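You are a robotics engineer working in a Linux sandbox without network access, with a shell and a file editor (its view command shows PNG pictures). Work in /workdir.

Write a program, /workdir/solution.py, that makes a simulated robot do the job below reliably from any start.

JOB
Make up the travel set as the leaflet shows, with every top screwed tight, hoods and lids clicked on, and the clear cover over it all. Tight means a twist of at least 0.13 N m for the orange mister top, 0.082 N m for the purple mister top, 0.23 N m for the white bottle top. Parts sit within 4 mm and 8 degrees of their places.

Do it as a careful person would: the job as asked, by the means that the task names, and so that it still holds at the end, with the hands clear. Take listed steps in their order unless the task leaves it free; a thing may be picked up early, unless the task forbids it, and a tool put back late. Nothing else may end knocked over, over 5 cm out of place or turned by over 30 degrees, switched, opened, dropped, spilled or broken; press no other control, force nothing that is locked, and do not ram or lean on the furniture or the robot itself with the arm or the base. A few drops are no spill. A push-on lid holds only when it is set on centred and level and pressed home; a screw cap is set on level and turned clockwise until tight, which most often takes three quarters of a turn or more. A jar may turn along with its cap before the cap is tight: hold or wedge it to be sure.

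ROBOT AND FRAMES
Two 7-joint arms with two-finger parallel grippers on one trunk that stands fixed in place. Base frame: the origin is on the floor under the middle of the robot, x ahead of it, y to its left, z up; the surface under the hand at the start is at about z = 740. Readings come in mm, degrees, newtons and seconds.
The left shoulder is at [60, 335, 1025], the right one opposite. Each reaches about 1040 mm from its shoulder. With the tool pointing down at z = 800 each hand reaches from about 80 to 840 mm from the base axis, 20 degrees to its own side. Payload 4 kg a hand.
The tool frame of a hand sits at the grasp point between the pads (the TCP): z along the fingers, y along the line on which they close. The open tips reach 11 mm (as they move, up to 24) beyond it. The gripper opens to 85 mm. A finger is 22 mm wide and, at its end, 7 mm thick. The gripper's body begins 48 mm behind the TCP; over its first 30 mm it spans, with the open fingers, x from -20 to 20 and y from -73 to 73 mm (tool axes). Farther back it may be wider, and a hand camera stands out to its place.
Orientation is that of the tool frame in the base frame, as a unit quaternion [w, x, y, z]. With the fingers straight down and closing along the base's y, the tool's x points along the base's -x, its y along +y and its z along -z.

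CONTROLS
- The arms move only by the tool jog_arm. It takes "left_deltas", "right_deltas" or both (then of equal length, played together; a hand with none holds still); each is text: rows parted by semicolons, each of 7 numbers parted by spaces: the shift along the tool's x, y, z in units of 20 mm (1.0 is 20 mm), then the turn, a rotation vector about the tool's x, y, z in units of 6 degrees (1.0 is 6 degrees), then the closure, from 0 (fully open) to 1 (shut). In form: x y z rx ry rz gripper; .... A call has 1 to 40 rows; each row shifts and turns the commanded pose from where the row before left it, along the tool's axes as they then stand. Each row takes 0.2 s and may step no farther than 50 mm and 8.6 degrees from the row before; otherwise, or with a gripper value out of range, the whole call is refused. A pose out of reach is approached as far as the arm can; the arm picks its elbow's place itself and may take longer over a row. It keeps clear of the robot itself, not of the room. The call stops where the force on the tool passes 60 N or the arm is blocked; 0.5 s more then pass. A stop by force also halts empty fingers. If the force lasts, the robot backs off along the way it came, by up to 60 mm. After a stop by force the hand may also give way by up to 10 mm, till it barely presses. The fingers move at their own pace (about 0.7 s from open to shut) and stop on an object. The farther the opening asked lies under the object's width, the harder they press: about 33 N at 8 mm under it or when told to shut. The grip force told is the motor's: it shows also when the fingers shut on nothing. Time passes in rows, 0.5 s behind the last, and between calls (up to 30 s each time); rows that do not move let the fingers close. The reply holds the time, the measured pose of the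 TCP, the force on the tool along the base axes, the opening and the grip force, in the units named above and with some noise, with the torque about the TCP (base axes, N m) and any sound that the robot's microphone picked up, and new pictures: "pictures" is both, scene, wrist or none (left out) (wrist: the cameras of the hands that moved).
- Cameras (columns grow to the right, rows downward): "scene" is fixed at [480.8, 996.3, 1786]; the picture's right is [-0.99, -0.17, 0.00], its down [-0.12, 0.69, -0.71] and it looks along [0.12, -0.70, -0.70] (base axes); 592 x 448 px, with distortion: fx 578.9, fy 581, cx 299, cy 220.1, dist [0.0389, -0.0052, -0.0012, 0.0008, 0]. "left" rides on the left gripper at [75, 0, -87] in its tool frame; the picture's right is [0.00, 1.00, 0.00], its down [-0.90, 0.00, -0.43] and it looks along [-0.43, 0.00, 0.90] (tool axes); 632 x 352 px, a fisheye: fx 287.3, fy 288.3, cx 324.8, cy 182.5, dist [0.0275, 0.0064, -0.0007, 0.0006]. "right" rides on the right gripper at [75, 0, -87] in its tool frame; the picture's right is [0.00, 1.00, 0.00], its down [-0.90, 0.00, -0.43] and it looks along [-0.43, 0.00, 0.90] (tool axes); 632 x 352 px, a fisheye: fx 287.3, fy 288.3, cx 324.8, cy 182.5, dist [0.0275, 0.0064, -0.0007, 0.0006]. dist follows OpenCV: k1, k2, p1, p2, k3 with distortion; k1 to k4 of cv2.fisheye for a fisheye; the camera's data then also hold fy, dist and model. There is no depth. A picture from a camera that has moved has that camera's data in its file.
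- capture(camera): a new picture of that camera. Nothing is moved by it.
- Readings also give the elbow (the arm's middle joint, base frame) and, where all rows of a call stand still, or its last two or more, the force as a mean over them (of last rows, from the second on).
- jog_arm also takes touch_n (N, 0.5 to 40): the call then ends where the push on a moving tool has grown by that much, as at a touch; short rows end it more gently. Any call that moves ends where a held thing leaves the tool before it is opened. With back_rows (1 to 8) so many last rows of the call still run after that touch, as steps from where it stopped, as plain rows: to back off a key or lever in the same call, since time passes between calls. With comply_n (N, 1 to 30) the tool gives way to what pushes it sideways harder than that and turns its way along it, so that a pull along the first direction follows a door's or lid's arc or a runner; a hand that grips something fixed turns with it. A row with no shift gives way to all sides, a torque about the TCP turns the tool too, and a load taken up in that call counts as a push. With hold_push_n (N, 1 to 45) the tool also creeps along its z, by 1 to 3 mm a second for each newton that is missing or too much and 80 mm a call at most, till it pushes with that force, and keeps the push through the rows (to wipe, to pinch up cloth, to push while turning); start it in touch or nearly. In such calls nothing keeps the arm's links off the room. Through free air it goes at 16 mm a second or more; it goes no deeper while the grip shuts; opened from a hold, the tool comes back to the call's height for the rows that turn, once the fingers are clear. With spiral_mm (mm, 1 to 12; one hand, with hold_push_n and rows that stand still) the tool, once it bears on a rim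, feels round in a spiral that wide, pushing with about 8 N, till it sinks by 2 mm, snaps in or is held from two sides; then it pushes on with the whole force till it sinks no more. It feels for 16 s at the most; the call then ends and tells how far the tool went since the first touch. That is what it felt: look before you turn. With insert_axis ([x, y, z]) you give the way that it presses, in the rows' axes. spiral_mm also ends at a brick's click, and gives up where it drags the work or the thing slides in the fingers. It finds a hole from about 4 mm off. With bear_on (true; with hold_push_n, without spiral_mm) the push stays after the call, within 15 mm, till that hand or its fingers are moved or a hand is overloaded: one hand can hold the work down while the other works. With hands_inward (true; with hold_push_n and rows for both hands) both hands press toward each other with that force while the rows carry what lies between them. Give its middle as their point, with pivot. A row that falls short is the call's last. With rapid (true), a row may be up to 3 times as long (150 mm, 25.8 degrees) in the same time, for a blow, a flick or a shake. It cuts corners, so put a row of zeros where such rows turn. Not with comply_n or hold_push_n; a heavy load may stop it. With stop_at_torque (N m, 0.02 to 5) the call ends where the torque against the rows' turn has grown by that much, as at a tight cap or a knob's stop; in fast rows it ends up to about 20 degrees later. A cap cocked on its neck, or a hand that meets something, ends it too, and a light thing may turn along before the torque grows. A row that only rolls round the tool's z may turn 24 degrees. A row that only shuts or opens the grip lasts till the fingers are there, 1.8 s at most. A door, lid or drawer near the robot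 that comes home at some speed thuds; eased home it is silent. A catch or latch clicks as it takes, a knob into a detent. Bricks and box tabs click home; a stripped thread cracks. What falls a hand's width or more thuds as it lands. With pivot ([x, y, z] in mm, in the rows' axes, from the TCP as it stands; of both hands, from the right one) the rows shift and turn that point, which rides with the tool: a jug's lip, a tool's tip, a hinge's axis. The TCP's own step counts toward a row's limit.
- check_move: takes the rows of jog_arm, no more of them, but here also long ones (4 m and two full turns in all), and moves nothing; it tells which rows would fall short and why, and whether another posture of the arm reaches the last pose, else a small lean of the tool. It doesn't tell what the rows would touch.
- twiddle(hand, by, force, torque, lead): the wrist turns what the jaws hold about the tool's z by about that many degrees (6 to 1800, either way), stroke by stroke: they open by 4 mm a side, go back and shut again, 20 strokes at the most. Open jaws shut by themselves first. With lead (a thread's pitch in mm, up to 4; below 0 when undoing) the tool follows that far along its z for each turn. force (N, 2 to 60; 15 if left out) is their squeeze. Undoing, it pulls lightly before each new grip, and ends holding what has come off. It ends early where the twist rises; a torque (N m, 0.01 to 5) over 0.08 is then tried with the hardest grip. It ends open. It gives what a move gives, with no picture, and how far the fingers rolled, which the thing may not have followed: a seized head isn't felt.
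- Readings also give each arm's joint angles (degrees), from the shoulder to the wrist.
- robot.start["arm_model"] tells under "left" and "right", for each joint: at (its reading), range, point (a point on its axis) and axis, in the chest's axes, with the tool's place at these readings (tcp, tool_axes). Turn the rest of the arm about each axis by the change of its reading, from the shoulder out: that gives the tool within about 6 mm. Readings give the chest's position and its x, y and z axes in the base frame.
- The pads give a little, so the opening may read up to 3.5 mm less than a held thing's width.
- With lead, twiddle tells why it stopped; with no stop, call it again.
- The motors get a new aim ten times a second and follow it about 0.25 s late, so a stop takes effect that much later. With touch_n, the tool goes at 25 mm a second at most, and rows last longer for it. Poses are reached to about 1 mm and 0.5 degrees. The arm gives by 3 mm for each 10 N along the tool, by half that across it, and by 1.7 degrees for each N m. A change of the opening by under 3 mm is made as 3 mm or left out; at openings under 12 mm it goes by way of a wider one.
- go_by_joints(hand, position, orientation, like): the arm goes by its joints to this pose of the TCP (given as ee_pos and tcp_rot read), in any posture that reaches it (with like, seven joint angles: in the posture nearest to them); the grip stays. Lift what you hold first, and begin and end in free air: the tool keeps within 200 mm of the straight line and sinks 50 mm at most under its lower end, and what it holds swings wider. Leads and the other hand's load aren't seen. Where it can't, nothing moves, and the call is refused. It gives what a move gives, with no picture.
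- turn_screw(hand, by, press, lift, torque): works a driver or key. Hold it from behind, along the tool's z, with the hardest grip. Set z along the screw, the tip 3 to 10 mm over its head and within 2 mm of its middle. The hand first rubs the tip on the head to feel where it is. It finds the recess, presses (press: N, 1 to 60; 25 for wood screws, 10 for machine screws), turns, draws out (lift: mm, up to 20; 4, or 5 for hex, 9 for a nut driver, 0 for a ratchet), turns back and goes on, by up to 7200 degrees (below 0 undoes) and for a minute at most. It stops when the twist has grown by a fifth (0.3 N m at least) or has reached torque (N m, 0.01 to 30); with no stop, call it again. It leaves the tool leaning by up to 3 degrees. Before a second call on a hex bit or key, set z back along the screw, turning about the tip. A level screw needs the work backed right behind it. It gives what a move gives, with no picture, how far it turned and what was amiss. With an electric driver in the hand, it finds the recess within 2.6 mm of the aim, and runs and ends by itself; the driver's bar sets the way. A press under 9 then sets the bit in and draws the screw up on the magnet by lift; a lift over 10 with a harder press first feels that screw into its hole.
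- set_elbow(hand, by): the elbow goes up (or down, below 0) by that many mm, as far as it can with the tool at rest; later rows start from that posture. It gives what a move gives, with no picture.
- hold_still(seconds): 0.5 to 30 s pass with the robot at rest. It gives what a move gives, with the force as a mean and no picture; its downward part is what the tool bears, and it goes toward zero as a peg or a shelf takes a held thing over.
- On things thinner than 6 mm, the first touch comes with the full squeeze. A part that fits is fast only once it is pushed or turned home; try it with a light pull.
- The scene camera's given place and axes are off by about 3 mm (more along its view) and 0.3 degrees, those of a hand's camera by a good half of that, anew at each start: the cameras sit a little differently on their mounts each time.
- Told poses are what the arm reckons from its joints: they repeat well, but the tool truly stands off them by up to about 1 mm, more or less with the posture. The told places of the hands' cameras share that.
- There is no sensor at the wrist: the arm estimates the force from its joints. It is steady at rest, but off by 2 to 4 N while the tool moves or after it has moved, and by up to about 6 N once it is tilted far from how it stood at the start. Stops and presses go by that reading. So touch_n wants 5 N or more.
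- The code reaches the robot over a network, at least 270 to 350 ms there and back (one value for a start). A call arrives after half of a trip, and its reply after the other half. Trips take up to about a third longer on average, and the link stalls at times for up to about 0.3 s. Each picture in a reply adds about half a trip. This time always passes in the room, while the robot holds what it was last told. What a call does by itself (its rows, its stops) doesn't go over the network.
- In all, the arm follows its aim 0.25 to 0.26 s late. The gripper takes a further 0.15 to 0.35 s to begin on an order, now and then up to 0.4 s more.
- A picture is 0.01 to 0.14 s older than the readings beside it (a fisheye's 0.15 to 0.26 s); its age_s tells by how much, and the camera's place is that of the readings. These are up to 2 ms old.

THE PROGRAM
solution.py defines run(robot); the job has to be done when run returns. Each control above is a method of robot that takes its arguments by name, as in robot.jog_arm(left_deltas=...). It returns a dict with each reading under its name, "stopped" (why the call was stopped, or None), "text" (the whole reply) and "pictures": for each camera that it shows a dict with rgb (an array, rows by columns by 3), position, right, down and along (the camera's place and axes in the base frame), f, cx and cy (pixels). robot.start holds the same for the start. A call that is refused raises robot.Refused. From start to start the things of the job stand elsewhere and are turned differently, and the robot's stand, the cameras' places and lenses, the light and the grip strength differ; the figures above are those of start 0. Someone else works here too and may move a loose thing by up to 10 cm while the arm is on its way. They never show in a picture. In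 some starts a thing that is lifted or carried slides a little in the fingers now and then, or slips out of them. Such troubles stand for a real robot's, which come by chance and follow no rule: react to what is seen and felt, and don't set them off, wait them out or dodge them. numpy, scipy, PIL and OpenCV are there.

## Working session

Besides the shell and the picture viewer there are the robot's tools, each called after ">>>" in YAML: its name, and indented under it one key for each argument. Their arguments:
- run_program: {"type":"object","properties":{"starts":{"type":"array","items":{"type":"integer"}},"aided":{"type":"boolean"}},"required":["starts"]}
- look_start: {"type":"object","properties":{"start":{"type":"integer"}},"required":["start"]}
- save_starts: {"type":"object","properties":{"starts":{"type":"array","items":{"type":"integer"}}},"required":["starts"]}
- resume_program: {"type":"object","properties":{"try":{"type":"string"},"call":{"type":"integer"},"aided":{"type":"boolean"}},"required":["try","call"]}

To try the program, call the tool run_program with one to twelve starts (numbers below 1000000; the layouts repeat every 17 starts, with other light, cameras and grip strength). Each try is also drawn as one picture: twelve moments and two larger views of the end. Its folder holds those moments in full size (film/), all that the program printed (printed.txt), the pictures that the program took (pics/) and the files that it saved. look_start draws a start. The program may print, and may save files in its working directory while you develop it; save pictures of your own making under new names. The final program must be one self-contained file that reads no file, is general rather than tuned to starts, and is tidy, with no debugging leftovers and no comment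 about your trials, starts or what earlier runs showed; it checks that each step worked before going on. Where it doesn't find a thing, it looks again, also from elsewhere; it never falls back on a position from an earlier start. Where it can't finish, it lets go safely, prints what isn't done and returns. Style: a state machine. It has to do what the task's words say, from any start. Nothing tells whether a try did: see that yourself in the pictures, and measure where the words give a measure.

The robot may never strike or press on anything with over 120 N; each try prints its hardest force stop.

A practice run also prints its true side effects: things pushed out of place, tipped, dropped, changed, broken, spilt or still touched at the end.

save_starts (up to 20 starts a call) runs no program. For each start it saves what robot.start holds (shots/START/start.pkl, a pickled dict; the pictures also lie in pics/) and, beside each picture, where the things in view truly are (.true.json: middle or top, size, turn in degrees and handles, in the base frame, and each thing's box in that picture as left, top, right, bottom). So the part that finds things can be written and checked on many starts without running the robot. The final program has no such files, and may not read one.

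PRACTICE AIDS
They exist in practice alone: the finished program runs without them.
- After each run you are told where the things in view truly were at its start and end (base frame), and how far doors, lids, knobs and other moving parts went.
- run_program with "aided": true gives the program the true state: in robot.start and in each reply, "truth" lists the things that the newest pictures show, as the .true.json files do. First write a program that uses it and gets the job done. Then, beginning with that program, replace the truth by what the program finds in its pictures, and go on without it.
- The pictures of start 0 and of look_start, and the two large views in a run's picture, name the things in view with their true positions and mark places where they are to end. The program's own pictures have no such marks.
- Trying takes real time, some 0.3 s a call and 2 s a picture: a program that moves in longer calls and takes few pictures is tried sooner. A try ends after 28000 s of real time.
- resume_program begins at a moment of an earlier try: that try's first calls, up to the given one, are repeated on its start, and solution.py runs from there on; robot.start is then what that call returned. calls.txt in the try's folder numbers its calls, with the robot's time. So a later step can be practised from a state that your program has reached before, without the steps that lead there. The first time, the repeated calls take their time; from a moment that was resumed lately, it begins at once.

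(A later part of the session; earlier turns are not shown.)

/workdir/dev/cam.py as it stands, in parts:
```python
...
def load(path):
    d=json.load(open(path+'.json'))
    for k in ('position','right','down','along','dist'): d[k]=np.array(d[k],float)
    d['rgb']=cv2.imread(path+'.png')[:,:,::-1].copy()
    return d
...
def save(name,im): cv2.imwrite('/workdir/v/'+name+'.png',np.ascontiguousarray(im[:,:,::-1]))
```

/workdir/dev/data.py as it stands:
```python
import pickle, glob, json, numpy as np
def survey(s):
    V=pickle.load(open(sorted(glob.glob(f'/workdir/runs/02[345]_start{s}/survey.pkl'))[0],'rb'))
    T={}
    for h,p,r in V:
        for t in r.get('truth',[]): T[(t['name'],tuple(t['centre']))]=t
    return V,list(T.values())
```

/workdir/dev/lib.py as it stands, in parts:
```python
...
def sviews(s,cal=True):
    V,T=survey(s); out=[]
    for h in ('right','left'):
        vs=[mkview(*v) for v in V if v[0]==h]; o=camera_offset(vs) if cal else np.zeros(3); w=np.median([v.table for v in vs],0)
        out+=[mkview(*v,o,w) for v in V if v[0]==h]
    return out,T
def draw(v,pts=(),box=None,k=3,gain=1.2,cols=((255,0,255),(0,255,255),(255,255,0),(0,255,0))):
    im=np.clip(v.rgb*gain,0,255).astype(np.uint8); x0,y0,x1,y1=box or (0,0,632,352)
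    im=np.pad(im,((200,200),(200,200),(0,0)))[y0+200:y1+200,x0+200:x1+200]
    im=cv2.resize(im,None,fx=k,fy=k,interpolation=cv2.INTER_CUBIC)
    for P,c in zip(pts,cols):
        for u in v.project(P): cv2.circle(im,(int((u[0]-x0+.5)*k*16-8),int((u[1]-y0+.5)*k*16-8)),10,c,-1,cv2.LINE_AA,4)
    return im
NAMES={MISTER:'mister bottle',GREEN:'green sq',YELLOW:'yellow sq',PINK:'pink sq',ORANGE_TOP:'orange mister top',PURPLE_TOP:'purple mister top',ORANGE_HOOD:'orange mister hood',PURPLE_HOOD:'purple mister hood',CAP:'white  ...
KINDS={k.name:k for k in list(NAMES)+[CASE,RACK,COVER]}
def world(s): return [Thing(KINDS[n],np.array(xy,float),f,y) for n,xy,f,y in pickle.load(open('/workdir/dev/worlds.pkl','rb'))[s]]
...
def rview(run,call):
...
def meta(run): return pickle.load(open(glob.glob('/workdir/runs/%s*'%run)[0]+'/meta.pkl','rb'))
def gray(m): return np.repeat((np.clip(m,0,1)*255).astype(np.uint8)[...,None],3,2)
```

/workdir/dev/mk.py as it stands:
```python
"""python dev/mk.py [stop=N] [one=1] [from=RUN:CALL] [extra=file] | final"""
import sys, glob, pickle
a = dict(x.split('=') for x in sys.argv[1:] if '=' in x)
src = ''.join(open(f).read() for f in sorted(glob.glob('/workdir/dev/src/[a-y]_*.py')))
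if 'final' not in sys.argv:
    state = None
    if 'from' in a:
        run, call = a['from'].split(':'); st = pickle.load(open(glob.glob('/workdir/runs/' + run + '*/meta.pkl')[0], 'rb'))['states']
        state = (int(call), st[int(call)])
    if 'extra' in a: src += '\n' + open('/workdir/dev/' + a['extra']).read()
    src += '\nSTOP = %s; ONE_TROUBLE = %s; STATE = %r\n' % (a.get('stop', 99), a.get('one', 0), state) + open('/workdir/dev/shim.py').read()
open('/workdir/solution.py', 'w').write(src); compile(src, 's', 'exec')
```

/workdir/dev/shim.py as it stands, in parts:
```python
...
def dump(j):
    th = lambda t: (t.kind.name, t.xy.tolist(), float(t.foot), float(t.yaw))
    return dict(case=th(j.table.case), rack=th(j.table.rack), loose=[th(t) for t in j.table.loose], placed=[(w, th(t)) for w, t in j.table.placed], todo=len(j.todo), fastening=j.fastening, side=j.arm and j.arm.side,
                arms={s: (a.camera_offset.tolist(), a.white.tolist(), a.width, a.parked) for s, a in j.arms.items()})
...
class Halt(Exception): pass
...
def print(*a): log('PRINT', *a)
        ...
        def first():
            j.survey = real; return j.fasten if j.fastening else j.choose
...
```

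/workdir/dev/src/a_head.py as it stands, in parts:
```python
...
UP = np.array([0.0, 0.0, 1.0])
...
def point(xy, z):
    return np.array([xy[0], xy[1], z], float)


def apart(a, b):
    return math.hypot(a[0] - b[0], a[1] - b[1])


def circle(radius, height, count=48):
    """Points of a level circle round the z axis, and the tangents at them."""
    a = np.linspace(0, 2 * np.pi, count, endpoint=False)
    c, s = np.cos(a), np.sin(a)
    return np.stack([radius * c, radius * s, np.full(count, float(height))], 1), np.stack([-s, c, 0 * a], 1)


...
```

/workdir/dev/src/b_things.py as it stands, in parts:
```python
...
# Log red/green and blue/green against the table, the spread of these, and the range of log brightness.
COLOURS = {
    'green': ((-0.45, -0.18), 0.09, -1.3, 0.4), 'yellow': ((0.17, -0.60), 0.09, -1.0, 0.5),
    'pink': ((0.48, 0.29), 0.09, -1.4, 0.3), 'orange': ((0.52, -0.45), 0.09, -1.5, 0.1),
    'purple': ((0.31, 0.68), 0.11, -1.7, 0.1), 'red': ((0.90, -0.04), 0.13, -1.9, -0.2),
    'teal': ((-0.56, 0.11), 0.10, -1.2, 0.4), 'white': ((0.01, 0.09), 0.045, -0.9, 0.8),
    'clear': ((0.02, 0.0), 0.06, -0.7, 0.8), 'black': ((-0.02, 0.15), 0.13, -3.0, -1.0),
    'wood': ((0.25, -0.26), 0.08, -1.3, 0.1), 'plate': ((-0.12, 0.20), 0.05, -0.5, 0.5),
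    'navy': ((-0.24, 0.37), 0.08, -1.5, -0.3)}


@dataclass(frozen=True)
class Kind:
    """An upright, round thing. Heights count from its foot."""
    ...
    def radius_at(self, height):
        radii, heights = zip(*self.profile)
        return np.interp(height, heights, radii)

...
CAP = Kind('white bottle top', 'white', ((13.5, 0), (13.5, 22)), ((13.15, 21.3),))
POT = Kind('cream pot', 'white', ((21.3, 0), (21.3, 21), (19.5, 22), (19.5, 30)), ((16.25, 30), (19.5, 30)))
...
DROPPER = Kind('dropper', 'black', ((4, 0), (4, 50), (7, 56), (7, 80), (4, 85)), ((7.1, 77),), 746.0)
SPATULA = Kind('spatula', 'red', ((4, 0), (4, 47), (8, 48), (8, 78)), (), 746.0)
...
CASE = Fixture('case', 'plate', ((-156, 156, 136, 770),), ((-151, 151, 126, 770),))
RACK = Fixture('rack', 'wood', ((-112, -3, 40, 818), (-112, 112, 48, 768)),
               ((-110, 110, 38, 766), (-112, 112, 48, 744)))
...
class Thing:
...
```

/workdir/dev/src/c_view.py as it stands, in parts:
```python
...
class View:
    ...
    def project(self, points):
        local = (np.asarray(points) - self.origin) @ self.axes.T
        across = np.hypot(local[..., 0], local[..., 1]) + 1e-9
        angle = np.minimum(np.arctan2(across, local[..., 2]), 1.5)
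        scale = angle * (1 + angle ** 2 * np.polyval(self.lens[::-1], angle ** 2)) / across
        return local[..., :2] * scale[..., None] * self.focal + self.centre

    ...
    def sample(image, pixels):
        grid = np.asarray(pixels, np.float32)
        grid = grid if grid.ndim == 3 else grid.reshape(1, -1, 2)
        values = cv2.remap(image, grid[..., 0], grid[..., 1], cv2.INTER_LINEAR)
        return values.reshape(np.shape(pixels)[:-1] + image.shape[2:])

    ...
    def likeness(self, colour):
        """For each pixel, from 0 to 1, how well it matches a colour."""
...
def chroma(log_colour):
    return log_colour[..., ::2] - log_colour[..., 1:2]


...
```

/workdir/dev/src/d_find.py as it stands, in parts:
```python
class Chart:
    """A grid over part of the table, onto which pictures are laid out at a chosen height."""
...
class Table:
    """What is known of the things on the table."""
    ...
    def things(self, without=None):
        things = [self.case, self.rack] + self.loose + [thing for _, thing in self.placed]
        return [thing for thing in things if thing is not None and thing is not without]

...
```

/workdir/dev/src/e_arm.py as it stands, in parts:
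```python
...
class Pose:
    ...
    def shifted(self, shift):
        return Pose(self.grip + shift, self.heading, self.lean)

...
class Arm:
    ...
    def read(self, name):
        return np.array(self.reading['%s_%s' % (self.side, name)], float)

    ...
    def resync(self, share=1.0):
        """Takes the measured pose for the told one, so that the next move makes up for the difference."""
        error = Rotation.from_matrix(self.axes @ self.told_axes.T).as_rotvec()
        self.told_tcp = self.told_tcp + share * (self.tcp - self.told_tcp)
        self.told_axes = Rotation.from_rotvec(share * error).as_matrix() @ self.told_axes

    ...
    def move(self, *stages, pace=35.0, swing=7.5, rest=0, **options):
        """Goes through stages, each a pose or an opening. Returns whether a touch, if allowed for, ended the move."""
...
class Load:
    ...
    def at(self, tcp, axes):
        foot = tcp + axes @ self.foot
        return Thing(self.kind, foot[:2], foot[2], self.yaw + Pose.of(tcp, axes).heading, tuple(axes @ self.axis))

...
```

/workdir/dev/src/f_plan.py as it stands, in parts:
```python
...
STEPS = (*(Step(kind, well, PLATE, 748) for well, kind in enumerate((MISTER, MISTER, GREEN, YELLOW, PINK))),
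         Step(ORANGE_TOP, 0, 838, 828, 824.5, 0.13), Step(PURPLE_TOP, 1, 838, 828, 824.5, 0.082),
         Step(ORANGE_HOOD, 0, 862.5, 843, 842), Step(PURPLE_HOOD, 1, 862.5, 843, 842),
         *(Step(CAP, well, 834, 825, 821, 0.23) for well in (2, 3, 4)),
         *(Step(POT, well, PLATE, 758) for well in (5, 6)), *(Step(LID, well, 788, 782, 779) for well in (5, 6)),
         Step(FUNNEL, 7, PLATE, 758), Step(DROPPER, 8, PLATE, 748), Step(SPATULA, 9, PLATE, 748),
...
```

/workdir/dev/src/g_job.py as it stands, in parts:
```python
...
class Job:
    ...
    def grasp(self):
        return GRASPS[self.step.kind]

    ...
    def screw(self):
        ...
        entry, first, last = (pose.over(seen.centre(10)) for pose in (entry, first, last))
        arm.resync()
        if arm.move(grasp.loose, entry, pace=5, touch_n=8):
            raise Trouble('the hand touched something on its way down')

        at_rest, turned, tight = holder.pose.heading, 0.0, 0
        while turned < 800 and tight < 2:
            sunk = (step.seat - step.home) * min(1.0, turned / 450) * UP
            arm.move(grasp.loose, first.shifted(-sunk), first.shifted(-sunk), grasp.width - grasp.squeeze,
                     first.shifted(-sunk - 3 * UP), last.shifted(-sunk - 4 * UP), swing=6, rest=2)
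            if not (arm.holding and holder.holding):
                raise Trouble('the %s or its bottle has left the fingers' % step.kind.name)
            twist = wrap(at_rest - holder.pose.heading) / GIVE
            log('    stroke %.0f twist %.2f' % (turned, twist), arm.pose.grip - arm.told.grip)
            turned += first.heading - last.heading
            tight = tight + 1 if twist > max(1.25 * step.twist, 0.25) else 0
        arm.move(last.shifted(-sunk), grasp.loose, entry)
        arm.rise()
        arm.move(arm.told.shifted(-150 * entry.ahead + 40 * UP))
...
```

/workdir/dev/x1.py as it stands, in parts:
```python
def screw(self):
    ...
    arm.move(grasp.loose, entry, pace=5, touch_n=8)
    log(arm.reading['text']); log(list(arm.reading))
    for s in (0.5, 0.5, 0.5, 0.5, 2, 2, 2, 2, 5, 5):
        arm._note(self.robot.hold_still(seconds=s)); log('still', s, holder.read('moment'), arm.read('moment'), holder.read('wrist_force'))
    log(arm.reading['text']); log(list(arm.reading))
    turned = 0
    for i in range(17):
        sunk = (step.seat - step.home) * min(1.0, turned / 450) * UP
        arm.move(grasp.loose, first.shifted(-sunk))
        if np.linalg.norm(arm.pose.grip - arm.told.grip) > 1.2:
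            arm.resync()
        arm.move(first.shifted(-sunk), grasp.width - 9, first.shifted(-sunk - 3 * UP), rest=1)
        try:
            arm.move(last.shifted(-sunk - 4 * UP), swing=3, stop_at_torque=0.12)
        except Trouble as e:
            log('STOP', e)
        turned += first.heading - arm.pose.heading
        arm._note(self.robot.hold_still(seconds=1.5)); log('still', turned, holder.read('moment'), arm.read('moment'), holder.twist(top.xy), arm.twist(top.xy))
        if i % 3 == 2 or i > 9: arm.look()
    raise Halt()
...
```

View /workdir/v/a.png

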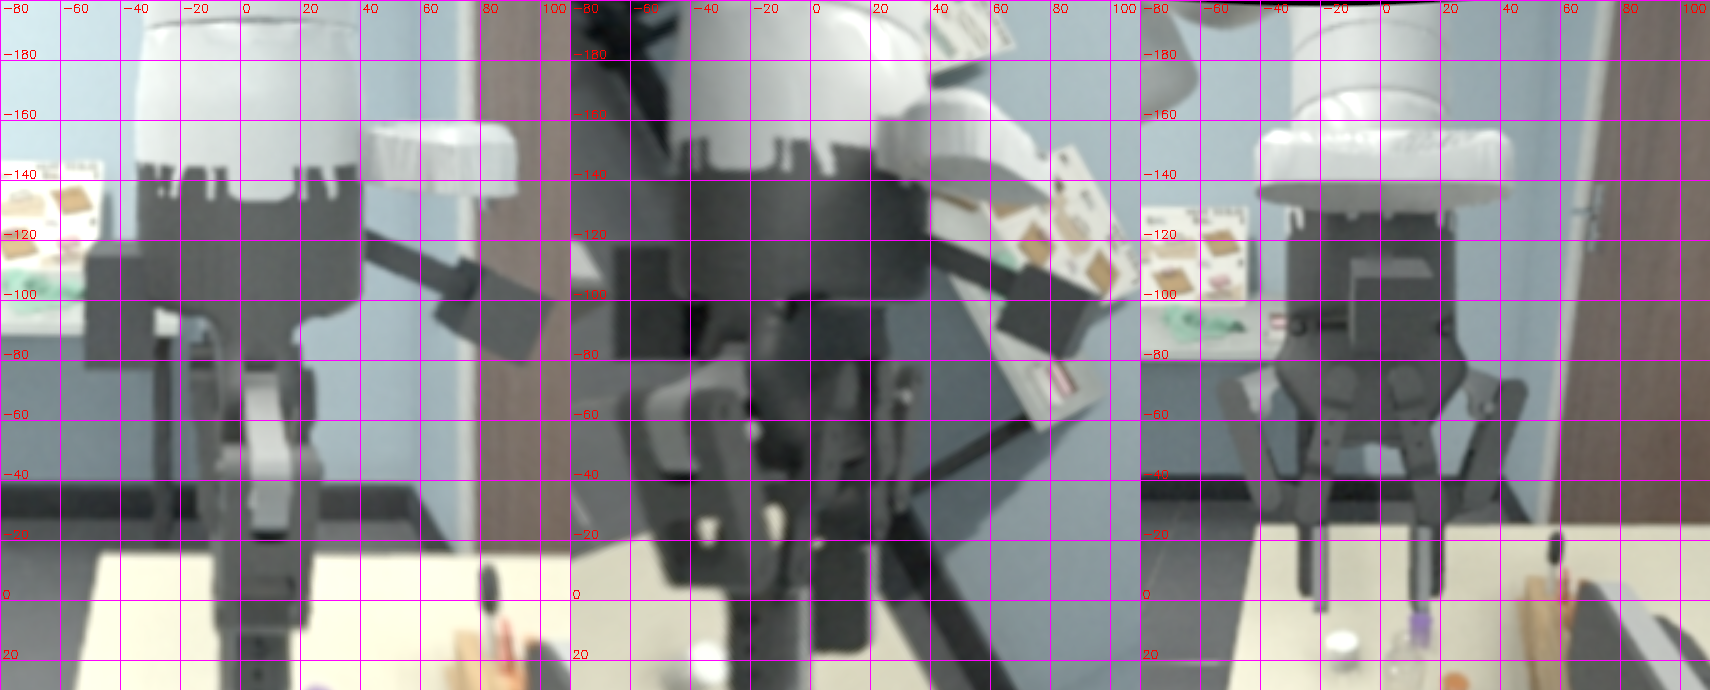

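```bash
cd /workdir && python - <<'EOF'
exec(open('/workdir/dev/lib.py').read())
a=rview('032',371); b=rview('032',411)
save('a',np.vstack([np.hstack([draw(v,k=1,gain=1.0),gray(v.likeness('white'))]) for v in (a,b)]))
print(a.table,b.table)
EOF
```

```text
[5.06 5.01 4.85] [5.07 5.02 4.87]
```

View /workdir/v/a.png

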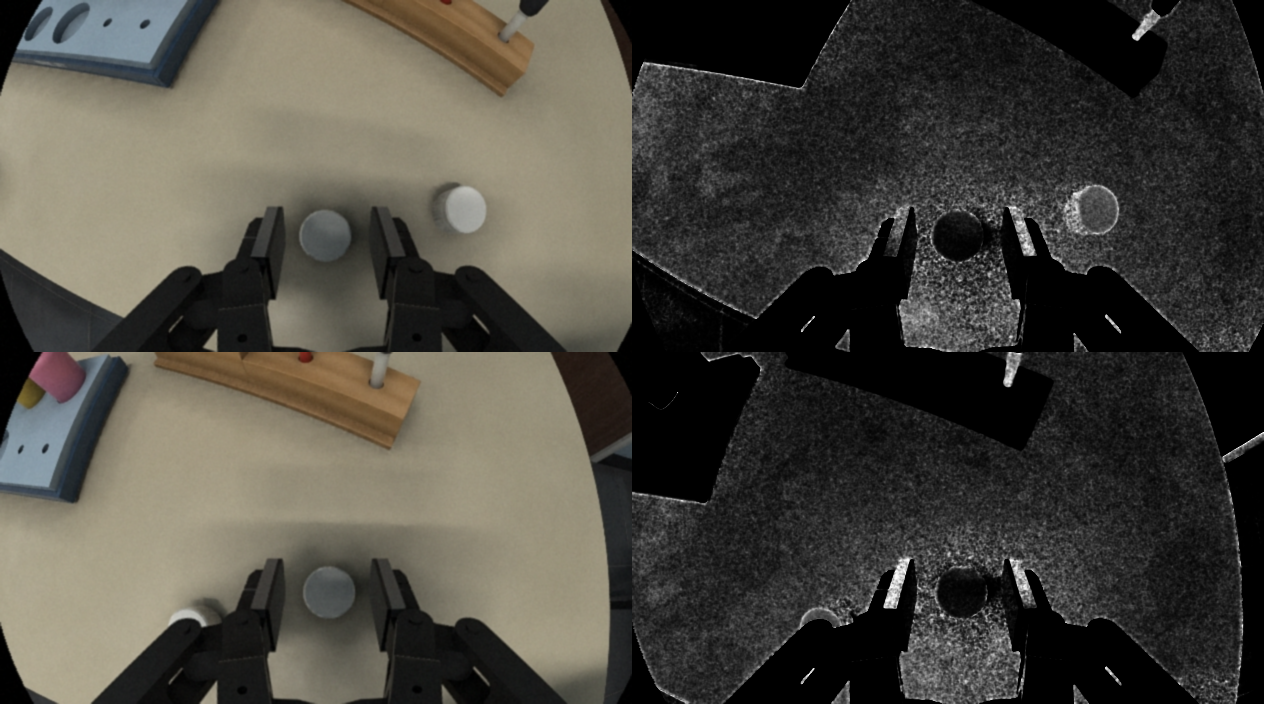

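```bash
cd /workdir && cat dev/data.py; ls shots | tr '\n' ' '; python - <<'EOF'
exec(open('/workdir/dev/lib.py').read())
def tint(v,xy,z,r):
    P=np.vstack([circle(q,z,16)[0] for q in np.linspace(1,r,5)])+point(xy,0); u=v.project(P); ok=v.sample(v.free,u)>.99
    if ok.mean()<.9: return None
    c=np.median(v.sample(v.log,u),0)-v.table; return np.r_[chroma(c),c[1]]
for c,xy in ((320,(523.6,-191.9)),(371,(572.3,-244)),(371,(600,-320)),(411,(600,-321)),(370,(572.3,-244))):
    print(c,tint(rview('032',c),xy,762,10))
for s in range(17):
    try: V,T=sviews(s,cal=False)
    except Exception as e: print(s,e); continue
    W=world(s); out={}
    for t in W:
        if t.kind is CAP:
            for i,v in enumerate(V):
                if apart(v.origin,t.xy)<200:
                    q=tint(v,t.xy,762,9)
                    if q is not None: out.setdefault(i//4,[]).append(q)
    print(s,[ (k,np.mean(q,0),np.std(q,0)[:2]) for k,q in out.items()], chroma(V[0].table),chroma(V[-1].table))
EOF
```

```text
import pickle, glob, json, numpy as np
def survey(s):
    V=pickle.load(open(sorted(glob.glob(f'/workdir/runs/02[345]_start{s}/survey.pkl'))[0],'rb'))
    T={}
    for h,p,r in V:
        for t in r.get('truth',[]): T[(t['name'],tuple(t['centre']))]=t
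    return V,list(T.values())
0 1 10 11 12 13 14 15 16 2 3 4 5 6 7 8 9 320 [-0.06  0.12  0.02]
371 [-0.09  0.15 -0.5 ]
371 [-0.05  0.12  0.11]
411 [-0.1   0.14 -0.58]
370 [-0.06  0.12  0.21]
0 [(0, array([-0.05,  0.11,  0.29], dtype=float32), array([0., 0.], dtype=float32))] [ 0.04 -0.15] [ 0.02 -0.15]
1 [(0, array([-0.05,  0.12,  0.28], dtype=float32), array([0., 0.], dtype=float32))] [ 0.02 -0.14] [ 0.03 -0.16]
2 [(0, array([-0.05,  0.11,  0.28], dtype=float32), array([0., 0.], dtype=float32))] [ 0.03 -0.1 ] [-0.   -0.09]
3 [(0, array([-0.05,  0.12,  0.26], dtype=float32), array([0.01, 0.  ], dtype=float32))] [ 0.03 -0.18] [-0.01 -0.18]
4 [(0, array([-0.05,  0.12,  0.3 ], dtype=float32), array([0., 0.], dtype=float32))] [ 0.04 -0.17] [ 0.09 -0.15]
5 [(0, array([-0.05,  0.12,  0.29], dtype=float32), array([0., 0.], dtype=float32))] [ 0.09 -0.18] [ 0.08 -0.19]
6 [(0, array([-0.04,  0.11,  0.3 ], dtype=float32), array([0., 0.], dtype=float32))] [-0.01 -0.12] [-0.   -0.13]
7 [(0, array([-0.04,  0.11,  0.28], dtype=float32), array([0., 0.], dtype=float32))] [ 0.03 -0.13] [ 0.03 -0.14]
8 [(0, array([-0.04,  0.11,  0.33], dtype=float32), array([0., 0.], dtype=float32))] [-0.   -0.08] [ 0.   -0.08]
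9 [(0, array([-0.05,  0.12,  0.27], dtype=float32), array([0.01, 0.  ], dtype=float32)), (1, array([-0.03,  0.09,  0.27], dtype=float32), array([0., 0.], dtype=float32))] [ 0.04 -0.18] [ 0.02 -0.17]
10 [(0, array([-0.05,  0.11,  0.26], dtype=float32), array([0.01, 0.  ], dtype=float32))] [ 0.   -0.13] [-0.02 -0.1 ]
11 [(0, array([-0.05,  0.12,  0.26], dtype=float32), array([0.01, 0.  ], dtype=float32))] [ 0.04 -0.15] [ 0.05 -0.16]
12 [(0, array([-0.05,  0.12,  0.3 ], dtype=float32), array([0., 0.], dtype=float32))] [ 0.   -0.13] [-0.02 -0.09]
13 [(0, array([-0.05,  0.12,  0.18], dtype=float32), array([0.01, 0.  ], dtype=float32))] [ 0.04 -0.16] [ 0.04 -0.13]
14 [(0, array([-0.05,  0.11,  0.25], dtype=float32), array([0.01, 0.01], dtype=float32))] [-0.02 -0.11] [ 0.   -0.14]
15 [(0, array([-0.04,  0.11,  0.28], dtype=float32), array([0., 0.], dtype=float32))] [-0.03 -0.06] [-0.01 -0.09]
16 [(0, array([-0.04,  0.1 ,  0.28], dtype=float32), array([0.01, 0.  ], dtype=float32))] [ 0.02 -0.12] [-0.01 -0.09]
```

```bash
cd /workdir && sed -i "s/'white': ((0.01, 0.09), 0.045, -0.9, 0.8)/'white': ((-0.06, 0.125), 0.045, -1.0, 0.8)/" dev/src/b_things.py && python - <<'EOF'
exec(open('/workdir/dev/lib.py').read())
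def tint(v,t,h,f=0.7):
    r=t.kind.radius_at(h)*f
    P=np.vstack([circle(q,t.foot+h,16)[0] for q in np.linspace(r/4,r,4)])+point(t.xy,0); u=v.project(P); ok=v.sample(v.free,u)>.99
    if ok.mean()<.9: return None
    c=np.median(v.sample(v.log,u),0)-v.table; return np.r_[chroma(c),c[1],v.sample(v.likeness(t.kind.colour),u).mean()]
out={}
for s in range(0,17,2):
    V,T=sviews(s,cal=False); W=world(s)
    for t in W:
        if isinstance(t.kind,Kind):
            for v in V:
                if apart(v.origin,t.xy)<160:
                    q=tint(v,t,t.kind.height*(0.8 if t.kind in (DROPPER,SPATULA) else 0.45),0.3 if t.kind is SPATULA else 0.7)
                    if q is not None: out.setdefault(t.kind,[]).append(q)
for k,q in out.items(): print('%-18s'%k.name,COLOURS[k.colour],np.median(q,0),np.std(q,0),len(q))
for run in ('029','032'):
    for f in meta(run)['fits']:
        call,name,*_,(xy,foot,yaw,axis),s=f; t=Thing(KINDS[name],xy,foot)
        v=rview(run,call); q=tint(v,t,t.kind.height*.45)
        if q is not None and foot<830: print(run,call,name,q)
EOF
```

```text
purple mister top  ((0.31, 0.68), 0.11, -1.7, 0.1) [ 0.28  0.74 -0.83  0.87] [0.02 0.04 0.18 0.06] 13
orange mister top  ((0.52, -0.45), 0.09, -1.5, 0.1) [ 0.49 -0.44 -0.71  0.89] [0.02 0.02 0.14 0.05] 12
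spatula            ((0.9, -0.04), 0.13, -1.9, -0.2) [ 0.81 -0.02 -0.99  0.79] [0.05 0.05 0.15 0.1 ] 9
dropper            ((-0.02, 0.15), 0.13, -3.0, -1.0) [-0.07  0.18 -1.45  0.88] [0.01 0.01 0.11 0.03] 9
green bottle       ((-0.45, -0.18), 0.09, -1.3, 0.4) [-0.52 -0.17 -0.39  0.82] [0.02 0.01 0.14 0.04] 20
yellow bottle      ((0.17, -0.6), 0.09, -1.0, 0.5) [ 0.13 -0.67 -0.36  0.6 ] [0.01 0.04 0.27 0.11] 13
pink bottle        ((0.48, 0.29), 0.09, -1.4, 0.3) [ 0.43  0.31 -0.7   0.83] [0.02 0.01 0.22 0.1 ] 22
funnel             ((0.9, -0.04), 0.13, -1.9, -0.2) [ 0.85 -0.03 -0.97  0.91] [0.04 0.01 0.13 0.08] 15
pot lid            ((-0.56, 0.11), 0.1, -1.2, 0.4) [-0.62  0.15 -0.27  0.85] [0.1  0.01 0.09 0.13] 24
cream pot          ((-0.06, 0.125), 0.045, -1.0, 0.8) [-0.03  0.09 -0.46  0.64] [0.01 0.01 0.18 0.1 ] 30
purple hood        ((0.31, 0.68), 0.11, -1.7, 0.1) [ 0.22  0.64 -0.74  0.71] [0.03 0.06 0.09 0.15] 17
orange hood        ((0.52, -0.45), 0.09, -1.5, 0.1) [ 0.42 -0.35 -0.54  0.59] [0.07 0.11 0.12 0.22] 18
white bottle top   ((-0.06, 0.125), 0.045, -1.0, 0.8) [-0.05  0.11  0.29  0.88] [0.01 0.01 0.09 0.07] 49
mister bottle      ((0.02, 0.0), 0.06, -0.7, 0.8) [ 0.01  0.01 -0.21  0.63] [0.01 0.02 0.04 0.1 ] 34
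029 17 mister bottle [-0.03  0.04 -0.52  0.41]
029 23 mister bottle [-0.17  0.22 -0.5   0.  ]
029 33 mister bottle [-0.1   0.16 -0.96  0.02]
029 37 mister bottle [-0.02  0.04 -0.49  0.5 ]
029 43 mister bottle [-0.18  0.22 -0.55  0.  ]
029 57 mister bottle [-0.08  0.17 -0.97  0.01]
029 61 green bottle [-0.44 -0.13 -1.99  0.32]
029 67 green bottle [-0.3   0.05 -2.72  0.15]
029 75 green bottle [-0.51 -0.07 -2.11  0.25]
029 80 yellow bottle [ 0.15 -0.42 -1.89  0.28]
029 86 yellow bottle [ 0.14 -0.3  -2.69  0.18]
029 114 yellow bottle [ 0.09 -0.3  -1.69  0.33]
029 118 pink bottle [ 0.42  0.38 -2.45  0.25]
029 124 pink bottle [ 0.26  0.31 -2.84  0.14]
029 136 pink bottle [ 0.33  0.35 -2.08  0.27]
029 140 orange mister top [ 0.41 -0.38 -0.99  0.74]
029 146 mister bottle [-0.1   0.21 -0.63  0.03]
029 169 orange mister top [ 0.42 -0.29 -0.67  0.59]
029 201 orange mister top [ 0.43 -0.39 -0.81  0.82]
029 205 purple mister top [ 0.21  0.77 -1.33  0.49]
029 211 mister bottle [-0.1   0.2  -0.64  0.01]
029 227 purple mister top [ 0.26  0.66 -0.78  0.81]
029 267 purple mister top [ 0.25  0.76 -1.11  0.71]
032 271 orange hood [ 0.5  -0.57 -0.73  0.55]
032 277 orange mister top [ 0.45 -0.36 -0.65  0.67]
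032 293 purple hood [ 0.28  0.78 -1.04  0.77]
032 300 purple mister top [ 0.25  0.72 -0.87  0.73]
032 320 white bottle top [-0.06  0.12  0.02  0.98]
032 326 green bottle [-0.54 -0.15 -0.86  0.5 ]
032 345 white bottle top [-0.04  0.09  0.15  0.73]
032 367 white bottle top [-0.08  0.13 -0.23  0.88]
032 371 white bottle top [-0.09  0.15 -0.51  0.65]
032 391 white bottle top [-0.1   0.15 -0.53  0.63]
032 411 white bottle top [-0.09  0.14 -0.55  0.66]
032 431 white bottle top [-0.1   0.15 -0.56  0.65]
```

```bash
cd /workdir && python - <<'EOF'
exec(open('/workdir/dev/lib.py').read())
out={}
for s in range(0,17,2):
    V,T=sviews(s,cal=False); W=world(s)
    for t in W:
        if isinstance(t.kind,Fixture):
            a,b,w,z=t.kind.marks[0]
            P=np.array([point(t.at(u,v),z) for u in np.linspace(a+3,b-3,30) for v in ((0,) if t.kind is not RACK else (-16,16))])
            for v in V:
                if apart(v.origin,t.xy)<200:
                    u=v.project(P); ok=v.sample(v.free,u)>.99
                    if ok.mean()>.8:
                        c=np.median(v.sample(v.log,u)[ok],0)-v.table; out.setdefault(t.kind,[]).append(np.r_[chroma(c),c[1]])
for k,q in out.items(): print('%-18s'%k.name,COLOURS[k.colour],np.median(q,0),np.std(q,0),len(q))
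EOF
cat dev/t_plan.py | head -40; ls dev/*.pkl
```

```text
case               ((-0.12, 0.2), 0.05, -0.5, 0.5) [-0.18  0.22  0.07] [0.01 0.01 0.05] 25
rack               ((0.25, -0.26), 0.08, -1.3, 0.1) [ 0.2  -0.21 -0.51] [0.03 0.03 0.08] 13
cover              ((-0.24, 0.37), 0.08, -1.5, -0.3) [-0.29  0.36 -0.71] [0.05 0.03 0.11] 8
exec(open('/workdir/dev/lib.py').read())
import time
for s in map(int,sys.argv[1:]):
    W=[t for t in world(s) if t.xy[0]<850]; case=W[0]; loose=W[2:]; out=[]; t0=time.time()
    for st in STEPS:
        c=[t for t in loose if t.kind is st.kind]
        if not c: out.append('-'); continue
        part=c[0]; goal=Thing(st.kind,case.xy if st.well is None else case.at(*WELLS[st.well][:2]),st.seat,case.yaw)
        try:
            side,a,b=plan_transfer(part,goal,W); g=GRASPS[st.kind]
            oa=[o for o in W if apart(o.xy,part.xy)>8 or o.kind in (CASE,RACK)]; ob=[o for o in W if apart(o.xy,goal.xy)>8 or o.kind in (CASE,RACK)]
            txt='%s%d %d/%d c%.0f/%.0f'%(side[0],a.lean,a.heading,b.heading,clearance(hand_at(a,g.wide),oa),clearance(hand_at(b,g.loose),ob))
        except Trouble as e: txt='FAIL'
        loose.remove(part); W.remove(part); W.append(goal)
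        if st.twist:
            try:
                side,a,b,h,hold=plan_screwing(goal,case,W); txt+=' [%s%d %d..%d h%d/%d]'%(side[0],a.lean,a.heading,b.heading,hold.heading,hold.lean)
            except Trouble: txt+=' [FAIL]'
        if st.home: goal.foot=st.home
        out.append(st.kind.name[:3]+' '+txt)
    print(s,'%.0fs'%(time.time()-t0),'; '.join(out))
dev/worlds.pkl
```

```bash
cd /workdir && python - <<'EOF'
p='dev/src/b_things.py'; s=open(p).read()
old=s[s.index("COLOURS = {"):s.index("@dataclass(frozen=True)\nclass Kind")]
new='''COLOURS = {
    'green': ((-0.50, -0.16), 0.09, -2.2, 0.4), 'yellow': ((0.13, -0.60), 0.09, -2.0, 0.5),
    'pink': ((0.42, 0.32), 0.09, -2.4, 0.3), 'orange': ((0.46, -0.43), 0.09, -1.5, 0.1),
    'purple': ((0.26, 0.71), 0.11, -1.7, 0.1), 'red': ((0.84, -0.03), 0.13, -2.0, -0.2),
    'teal': ((-0.61, 0.14), 0.10, -1.4, 0.4), 'white': ((-0.055, 0.12), 0.045, -1.0, 0.8),
    'clear': ((0.0, 0.02), 0.06, -0.7, 0.8), 'black': ((-0.07, 0.18), 0.13, -3.0, -1.0),
    'wood': ((0.21, -0.22), 0.08, -1.3, 0.1), 'plate': ((-0.18, 0.22), 0.05, -0.7, 0.5),
    'navy': ((-0.29, 0.36), 0.08, -1.6, -0.3)}


'''
s=s.replace(old,new); open(p,'w').write(s)
p='dev/src/g_job.py'; s=open(p).read()
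s=s.replace('''            arm.move(grasp.loose, first.shifted(-sunk), first.shifted(-sunk), grasp.width - grasp.squeeze,
                     first.shifted(-sunk - 3 * UP), last.shifted(-sunk - 4 * UP), swing=6, rest=2)
''','''            arm.move(grasp.loose, first.shifted(-sunk))
            arm.resync(0.6)
            arm.move(first.shifted(-sunk), grasp.width - grasp.squeeze, first.shifted(-sunk - 3 * UP),
                     last.shifted(-sunk - 4 * UP), swing=6, rest=2)
''')
open(p,'w').write(s)
EOF
cat > dev/t_read.py <<'EOF'
exec(open('/workdir/dev/lib.py').read())
import time
SC={}
_pk=Chart.peaks
for s in map(int,sys.argv[1:]):
    V,T=sviews(s); tb=Table(); t0=time.time(); rec=[]
    def pk(self,score,count,spacing):
        r=_pk(self,score,count+1,spacing)
        if self is Table.FRONT: rec.append('/'.join('%.2f'%x[1] for x in r[-2:]))
        return r[:count]
    Chart.peaks=pk
    tb.read(V,[st.kind for st in STEPS]); out=[]
    W=world(s)
    for t in tb.things():
        c=[x for x in T if NAMES.get(t.kind,t.kind.name if t.kind is not CASE else 'travel case') in x['name'] and (t.kind is not POT or 'lid' not in x['name'])]
        d=min([apart(x['centre'],t.xy) for x in c]+[999]); d2=min([apart(w.xy,t.xy) for w in W if w.kind is t.kind]+[999])
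        if min(d,d2)>4: out.append('%s %s d%.0f/%.0f'%(t.kind.name,t.xy.round(),d,d2))
    print(s,len(tb.things()),'%.0fs'%(time.time()-t0),'rack %.0f'%tb.rack.yaw,[round(w.yaw) for w in W if w.kind is RACK],[x['yaw'] for x in T if 'spatula' in x['name']][:1],out,' '.join(rec))
EOF
(python dev/t_read.py 0 1 2 3 4 5 6 7 8 > /tmp/r1.txt &  python dev/t_read.py 9 10 11 12 13 14 15 16 > /tmp/r2.txt; wait; cat /tmp/r1.txt /tmp/r2.txt)
```

```text
0 22 9s rack -114 [-114] [-114.0] [] 0.52/0.01 0.47/0.01 0.51/0.01 0.51/0.00 0.48/0.00 0.39/0.14 0.39/0.00 0.35/0.00 0.55/0.02 0.11/0.02
1 22 9s rack -90 [-94] [-94.0] ['rack [ 711 -281] d999/6'] 0.54/0.02 0.53/0.01 0.46/0.01 0.43/0.00 0.36/0.00 0.39/0.11 0.41/0.00 0.28/0.00 0.53/0.04 0.11/0.03
2 22 9s rack -111 [-112] [-112.0] [] 0.50/0.01 0.47/0.01 0.49/0.02 0.56/0.00 0.52/0.00 0.44/0.12 0.40/0.00 0.29/0.00 0.53/0.09 0.12/0.03
3 22 9s rack -99 [-99] [-99.0] ['cover [684 502] d5/5'] 0.52/0.02 0.49/0.01 0.45/0.01 0.53/0.00 0.51/0.00 0.40/0.14 0.42/0.00 0.18/0.00 0.55/0.01 0.13/0.04
4 22 9s rack -90 [-92] [-92.0] ['rack [ 765 -284] d999/8'] 0.53/0.01 0.50/0.01 0.46/0.01 0.57/0.00 0.50/0.00 0.40/0.14 0.44/0.00 0.28/0.00 0.58/0.03 0.16/0.02
5 22 9s rack -78 [-79] [-79.0] [] 0.55/0.02 0.42/0.01 0.48/0.01 0.56/0.00 0.51/0.00 0.44/0.12 0.40/0.00 0.30/0.00 0.57/0.08 0.12/0.03
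6 22 9s rack -90 [-92] [-92.0] [] 0.52/0.02 0.51/0.01 0.46/0.01 0.53/0.00 0.54/0.00 0.35/0.13 0.34/0.00 0.29/0.00 0.53/0.13 0.10/0.03
7 22 9s rack -75 [-74] [-74.0] [] 0.53/0.01 0.48/0.01 0.50/0.01 0.52/0.00 0.49/0.00 0.46/0.12 0.43/0.01 0.32/0.00 0.57/0.01 0.10/0.02
8 22 9s rack -111 [-115] [-115.0] ['rack [ 789 -272] d999/7'] 0.52/0.03 0.47/0.01 0.52/0.03 0.53/0.00 0.47/0.00 0.41/0.12 0.38/0.00 0.26/0.00 0.56/0.02 0.11/0.02
9 22 9s rack -81 [-80] [-80.0] ['white bottle top [ 576 -330] d999/130'] 0.46/0.02 0.44/0.01 0.45/0.03 0.49/0.00 0.63/0.00 0.45/0.12 0.41/0.00 0.39/0.00 0.37/0.09 0.17/0.03
10 22 10s rack -60 [-59] [-59.0] [] 0.46/0.02 0.48/0.01 0.47/0.01 0.55/0.00 0.55/0.00 0.40/0.13 0.29/0.00 0.24/0.00 0.59/0.03 0.14/0.02
11 22 9s rack -93 [-95] [-95.0] ['spatula [ 747. -303.] d5/5'] 0.54/0.02 0.46/0.01 0.52/0.04 0.48/0.00 0.42/0.00 0.39/0.14 0.38/0.00 0.35/0.00 0.48/0.01 0.13/0.02
12 22 9s rack -102 [-106] [-106.0] ['rack [ 759 -302] d999/6'] 0.47/0.03 0.46/0.01 0.52/0.03 0.43/0.00 0.47/0.00 0.41/0.14 0.42/0.00 0.38/0.00 0.51/0.05 0.15/0.03
13 22 9s rack -69 [-69] [-69.0] ['rack [ 744 -299] d999/4'] 0.47/0.03 0.39/0.01 0.45/0.03 0.48/0.00 0.54/0.00 0.41/0.13 0.38/0.00 0.18/0.00 0.46/0.10 0.09/0.02
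14 22 8s rack -105 [-104] [-104.0] [] 0.50/0.04 0.47/0.01 0.47/0.02 0.46/0.00 0.52/0.00 0.43/0.15 0.37/0.00 0.26/0.00 0.54/0.04 0.13/0.02
15 22 9s rack -120 [-119] [-119.0] [] 0.51/0.02 0.48/0.01 0.46/0.01 0.45/0.00 0.53/0.00 0.42/0.12 0.36/0.00 0.30/0.00 0.47/0.01 0.12/0.02
16 22 9s rack -60 [-62] [-62.0] [] 0.49/0.02 0.47/0.01 0.44/0.03 0.50/0.00 0.61/0.00 0.40/0.09 0.37/0.00 0.30/0.00 0.44/0.01 0.10/0.02
```

```bash
cd /workdir && python - <<'EOF'
exec(open('/workdir/dev/lib.py').read())
Ws=pickle.load(open('/workdir/dev/worlds.pkl','rb'))
V,T=sviews(9); tb=Table(); tb.read(V,[st.kind for st in STEPS])
Ws[9]=[(t.kind.name,t.xy.tolist(),t.foot,t.yaw) for t in tb.things()]
pickle.dump(Ws,open('/workdir/dev/worlds.pkl','wb'))
print(sorted(meta('032')['states']))
EOF
wc -l runs/032_start0/calls.txt; head -2 runs/032_start0/calls.txt; grep -n "" runs/032_start0/calls.txt | sed -n '366,368p'; python dev/mk.py one=1 from=032:367
```

```text
[267, 289, 315, 333, 367, 386, 406, 426, 446]
449 runs/032_start0/calls.txt
1 9.4 s go_by_joints
2 19.9 s go_by_joints
366:366 1004.2 s go_by_joints
367:367 1007.7 s jog_arm
368:368 1011.0 s jog_arm
```

>>> resume_program:
  try: "032_start0"
  call: 367
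  aided: true

```text
start 0: the program ran to its end; ended at 1658 s after 266 calls; force stops 0; side effects: none; picture: runs/033_start0/film.png
truly, at the start (base frame, mm): travel case middle [733.0, 34.0, 755.0], turned -96.0 degrees; mister bottle middle [632.0, -172.0, 785.0], turned -102.0 degrees; mister bottle middle [641.0, -237.0, 785.0], turned -86.0 degrees; green squeeze bottle middle [606.0, 38.0, 783.0], turned -95.0 degrees; yellow squeeze bottle middle [536.0, -132.0, 783.0], turned -110.0 degrees; pink squeeze bottle middle [565.0, -18.0, 783.0], turned -95.0 degrees; cream pot middle [584.0, 211.0, 755.0], turned -81.0 degrees; cream pot middle [543.0, 115.0, 755.0], turned -74.0 degrees; travel funnel middle [563.0, 290.0, 767.0], turned -107.0 degrees; dropper middle [725.0, -347.0, 788.0], turned -114.0 degrees; cream spatula middle [746.0, -301.0, 785.0], turned -114.0 degrees; case cover middle [734.0, 432.0, 806.0], turned -3.0 degrees; orange mister top middle [773.0, -242.0, 803.0], turned -114.0 degrees; orange mister hood middle [652.0, -306.0, 752.0], turned -89.0 degrees; purple mister top middle [796.0, -192.0, 803.0], turned -114.0 degrees; purple mister hood middle [581.0, -367.0, 752.0], turned -70.0 degrees
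truly, at the end (base frame, mm): travel case middle [738.0, 33.0, 755.0], turned -96.0 degrees; mister bottle middle [781.0, 149.0, 793.0], turned -73.0 degrees; mister bottle middle [775.0, 89.0, 793.0], turned -35.0 degrees; green squeeze bottle middle [768.0, 29.0, 791.0], turned -40.0 degrees; yellow squeeze bottle middle [762.0, -31.0, 791.0], turned -96.0 degrees; pink squeeze bottle middle [756.0, -90.0, 791.0], turned -159.0 degrees; cream pot middle [719.0, 148.0, 773.0], turned -83.0 degrees; cream pot middle [712.0, 81.0, 773.0], turned -54.0 degrees; travel funnel middle [705.0, 14.0, 785.0], turned -130.0 degrees; dropper middle [697.0, -45.0, 791.0], turned -88.0 degrees; cream spatula middle [746.0, -302.0, 785.0], turned -114.0 degrees; case cover middle [734.0, 432.0, 806.0], turned -3.0 degrees; orange mister top middle [781.0, 149.0, 809.0], turned -176.0 degrees; orange mister hood middle [781.0, 149.0, 854.0], turned -58.0 degrees; purple mister top middle [775.0, 89.0, 809.0], turned 178.0 degrees; purple mister hood middle [775.0, 89.0, 854.0], turned -75.0 degrees
left | 3 | cpu 13 |  633 !! TROUBLE check the dropper does not stand in its place
```

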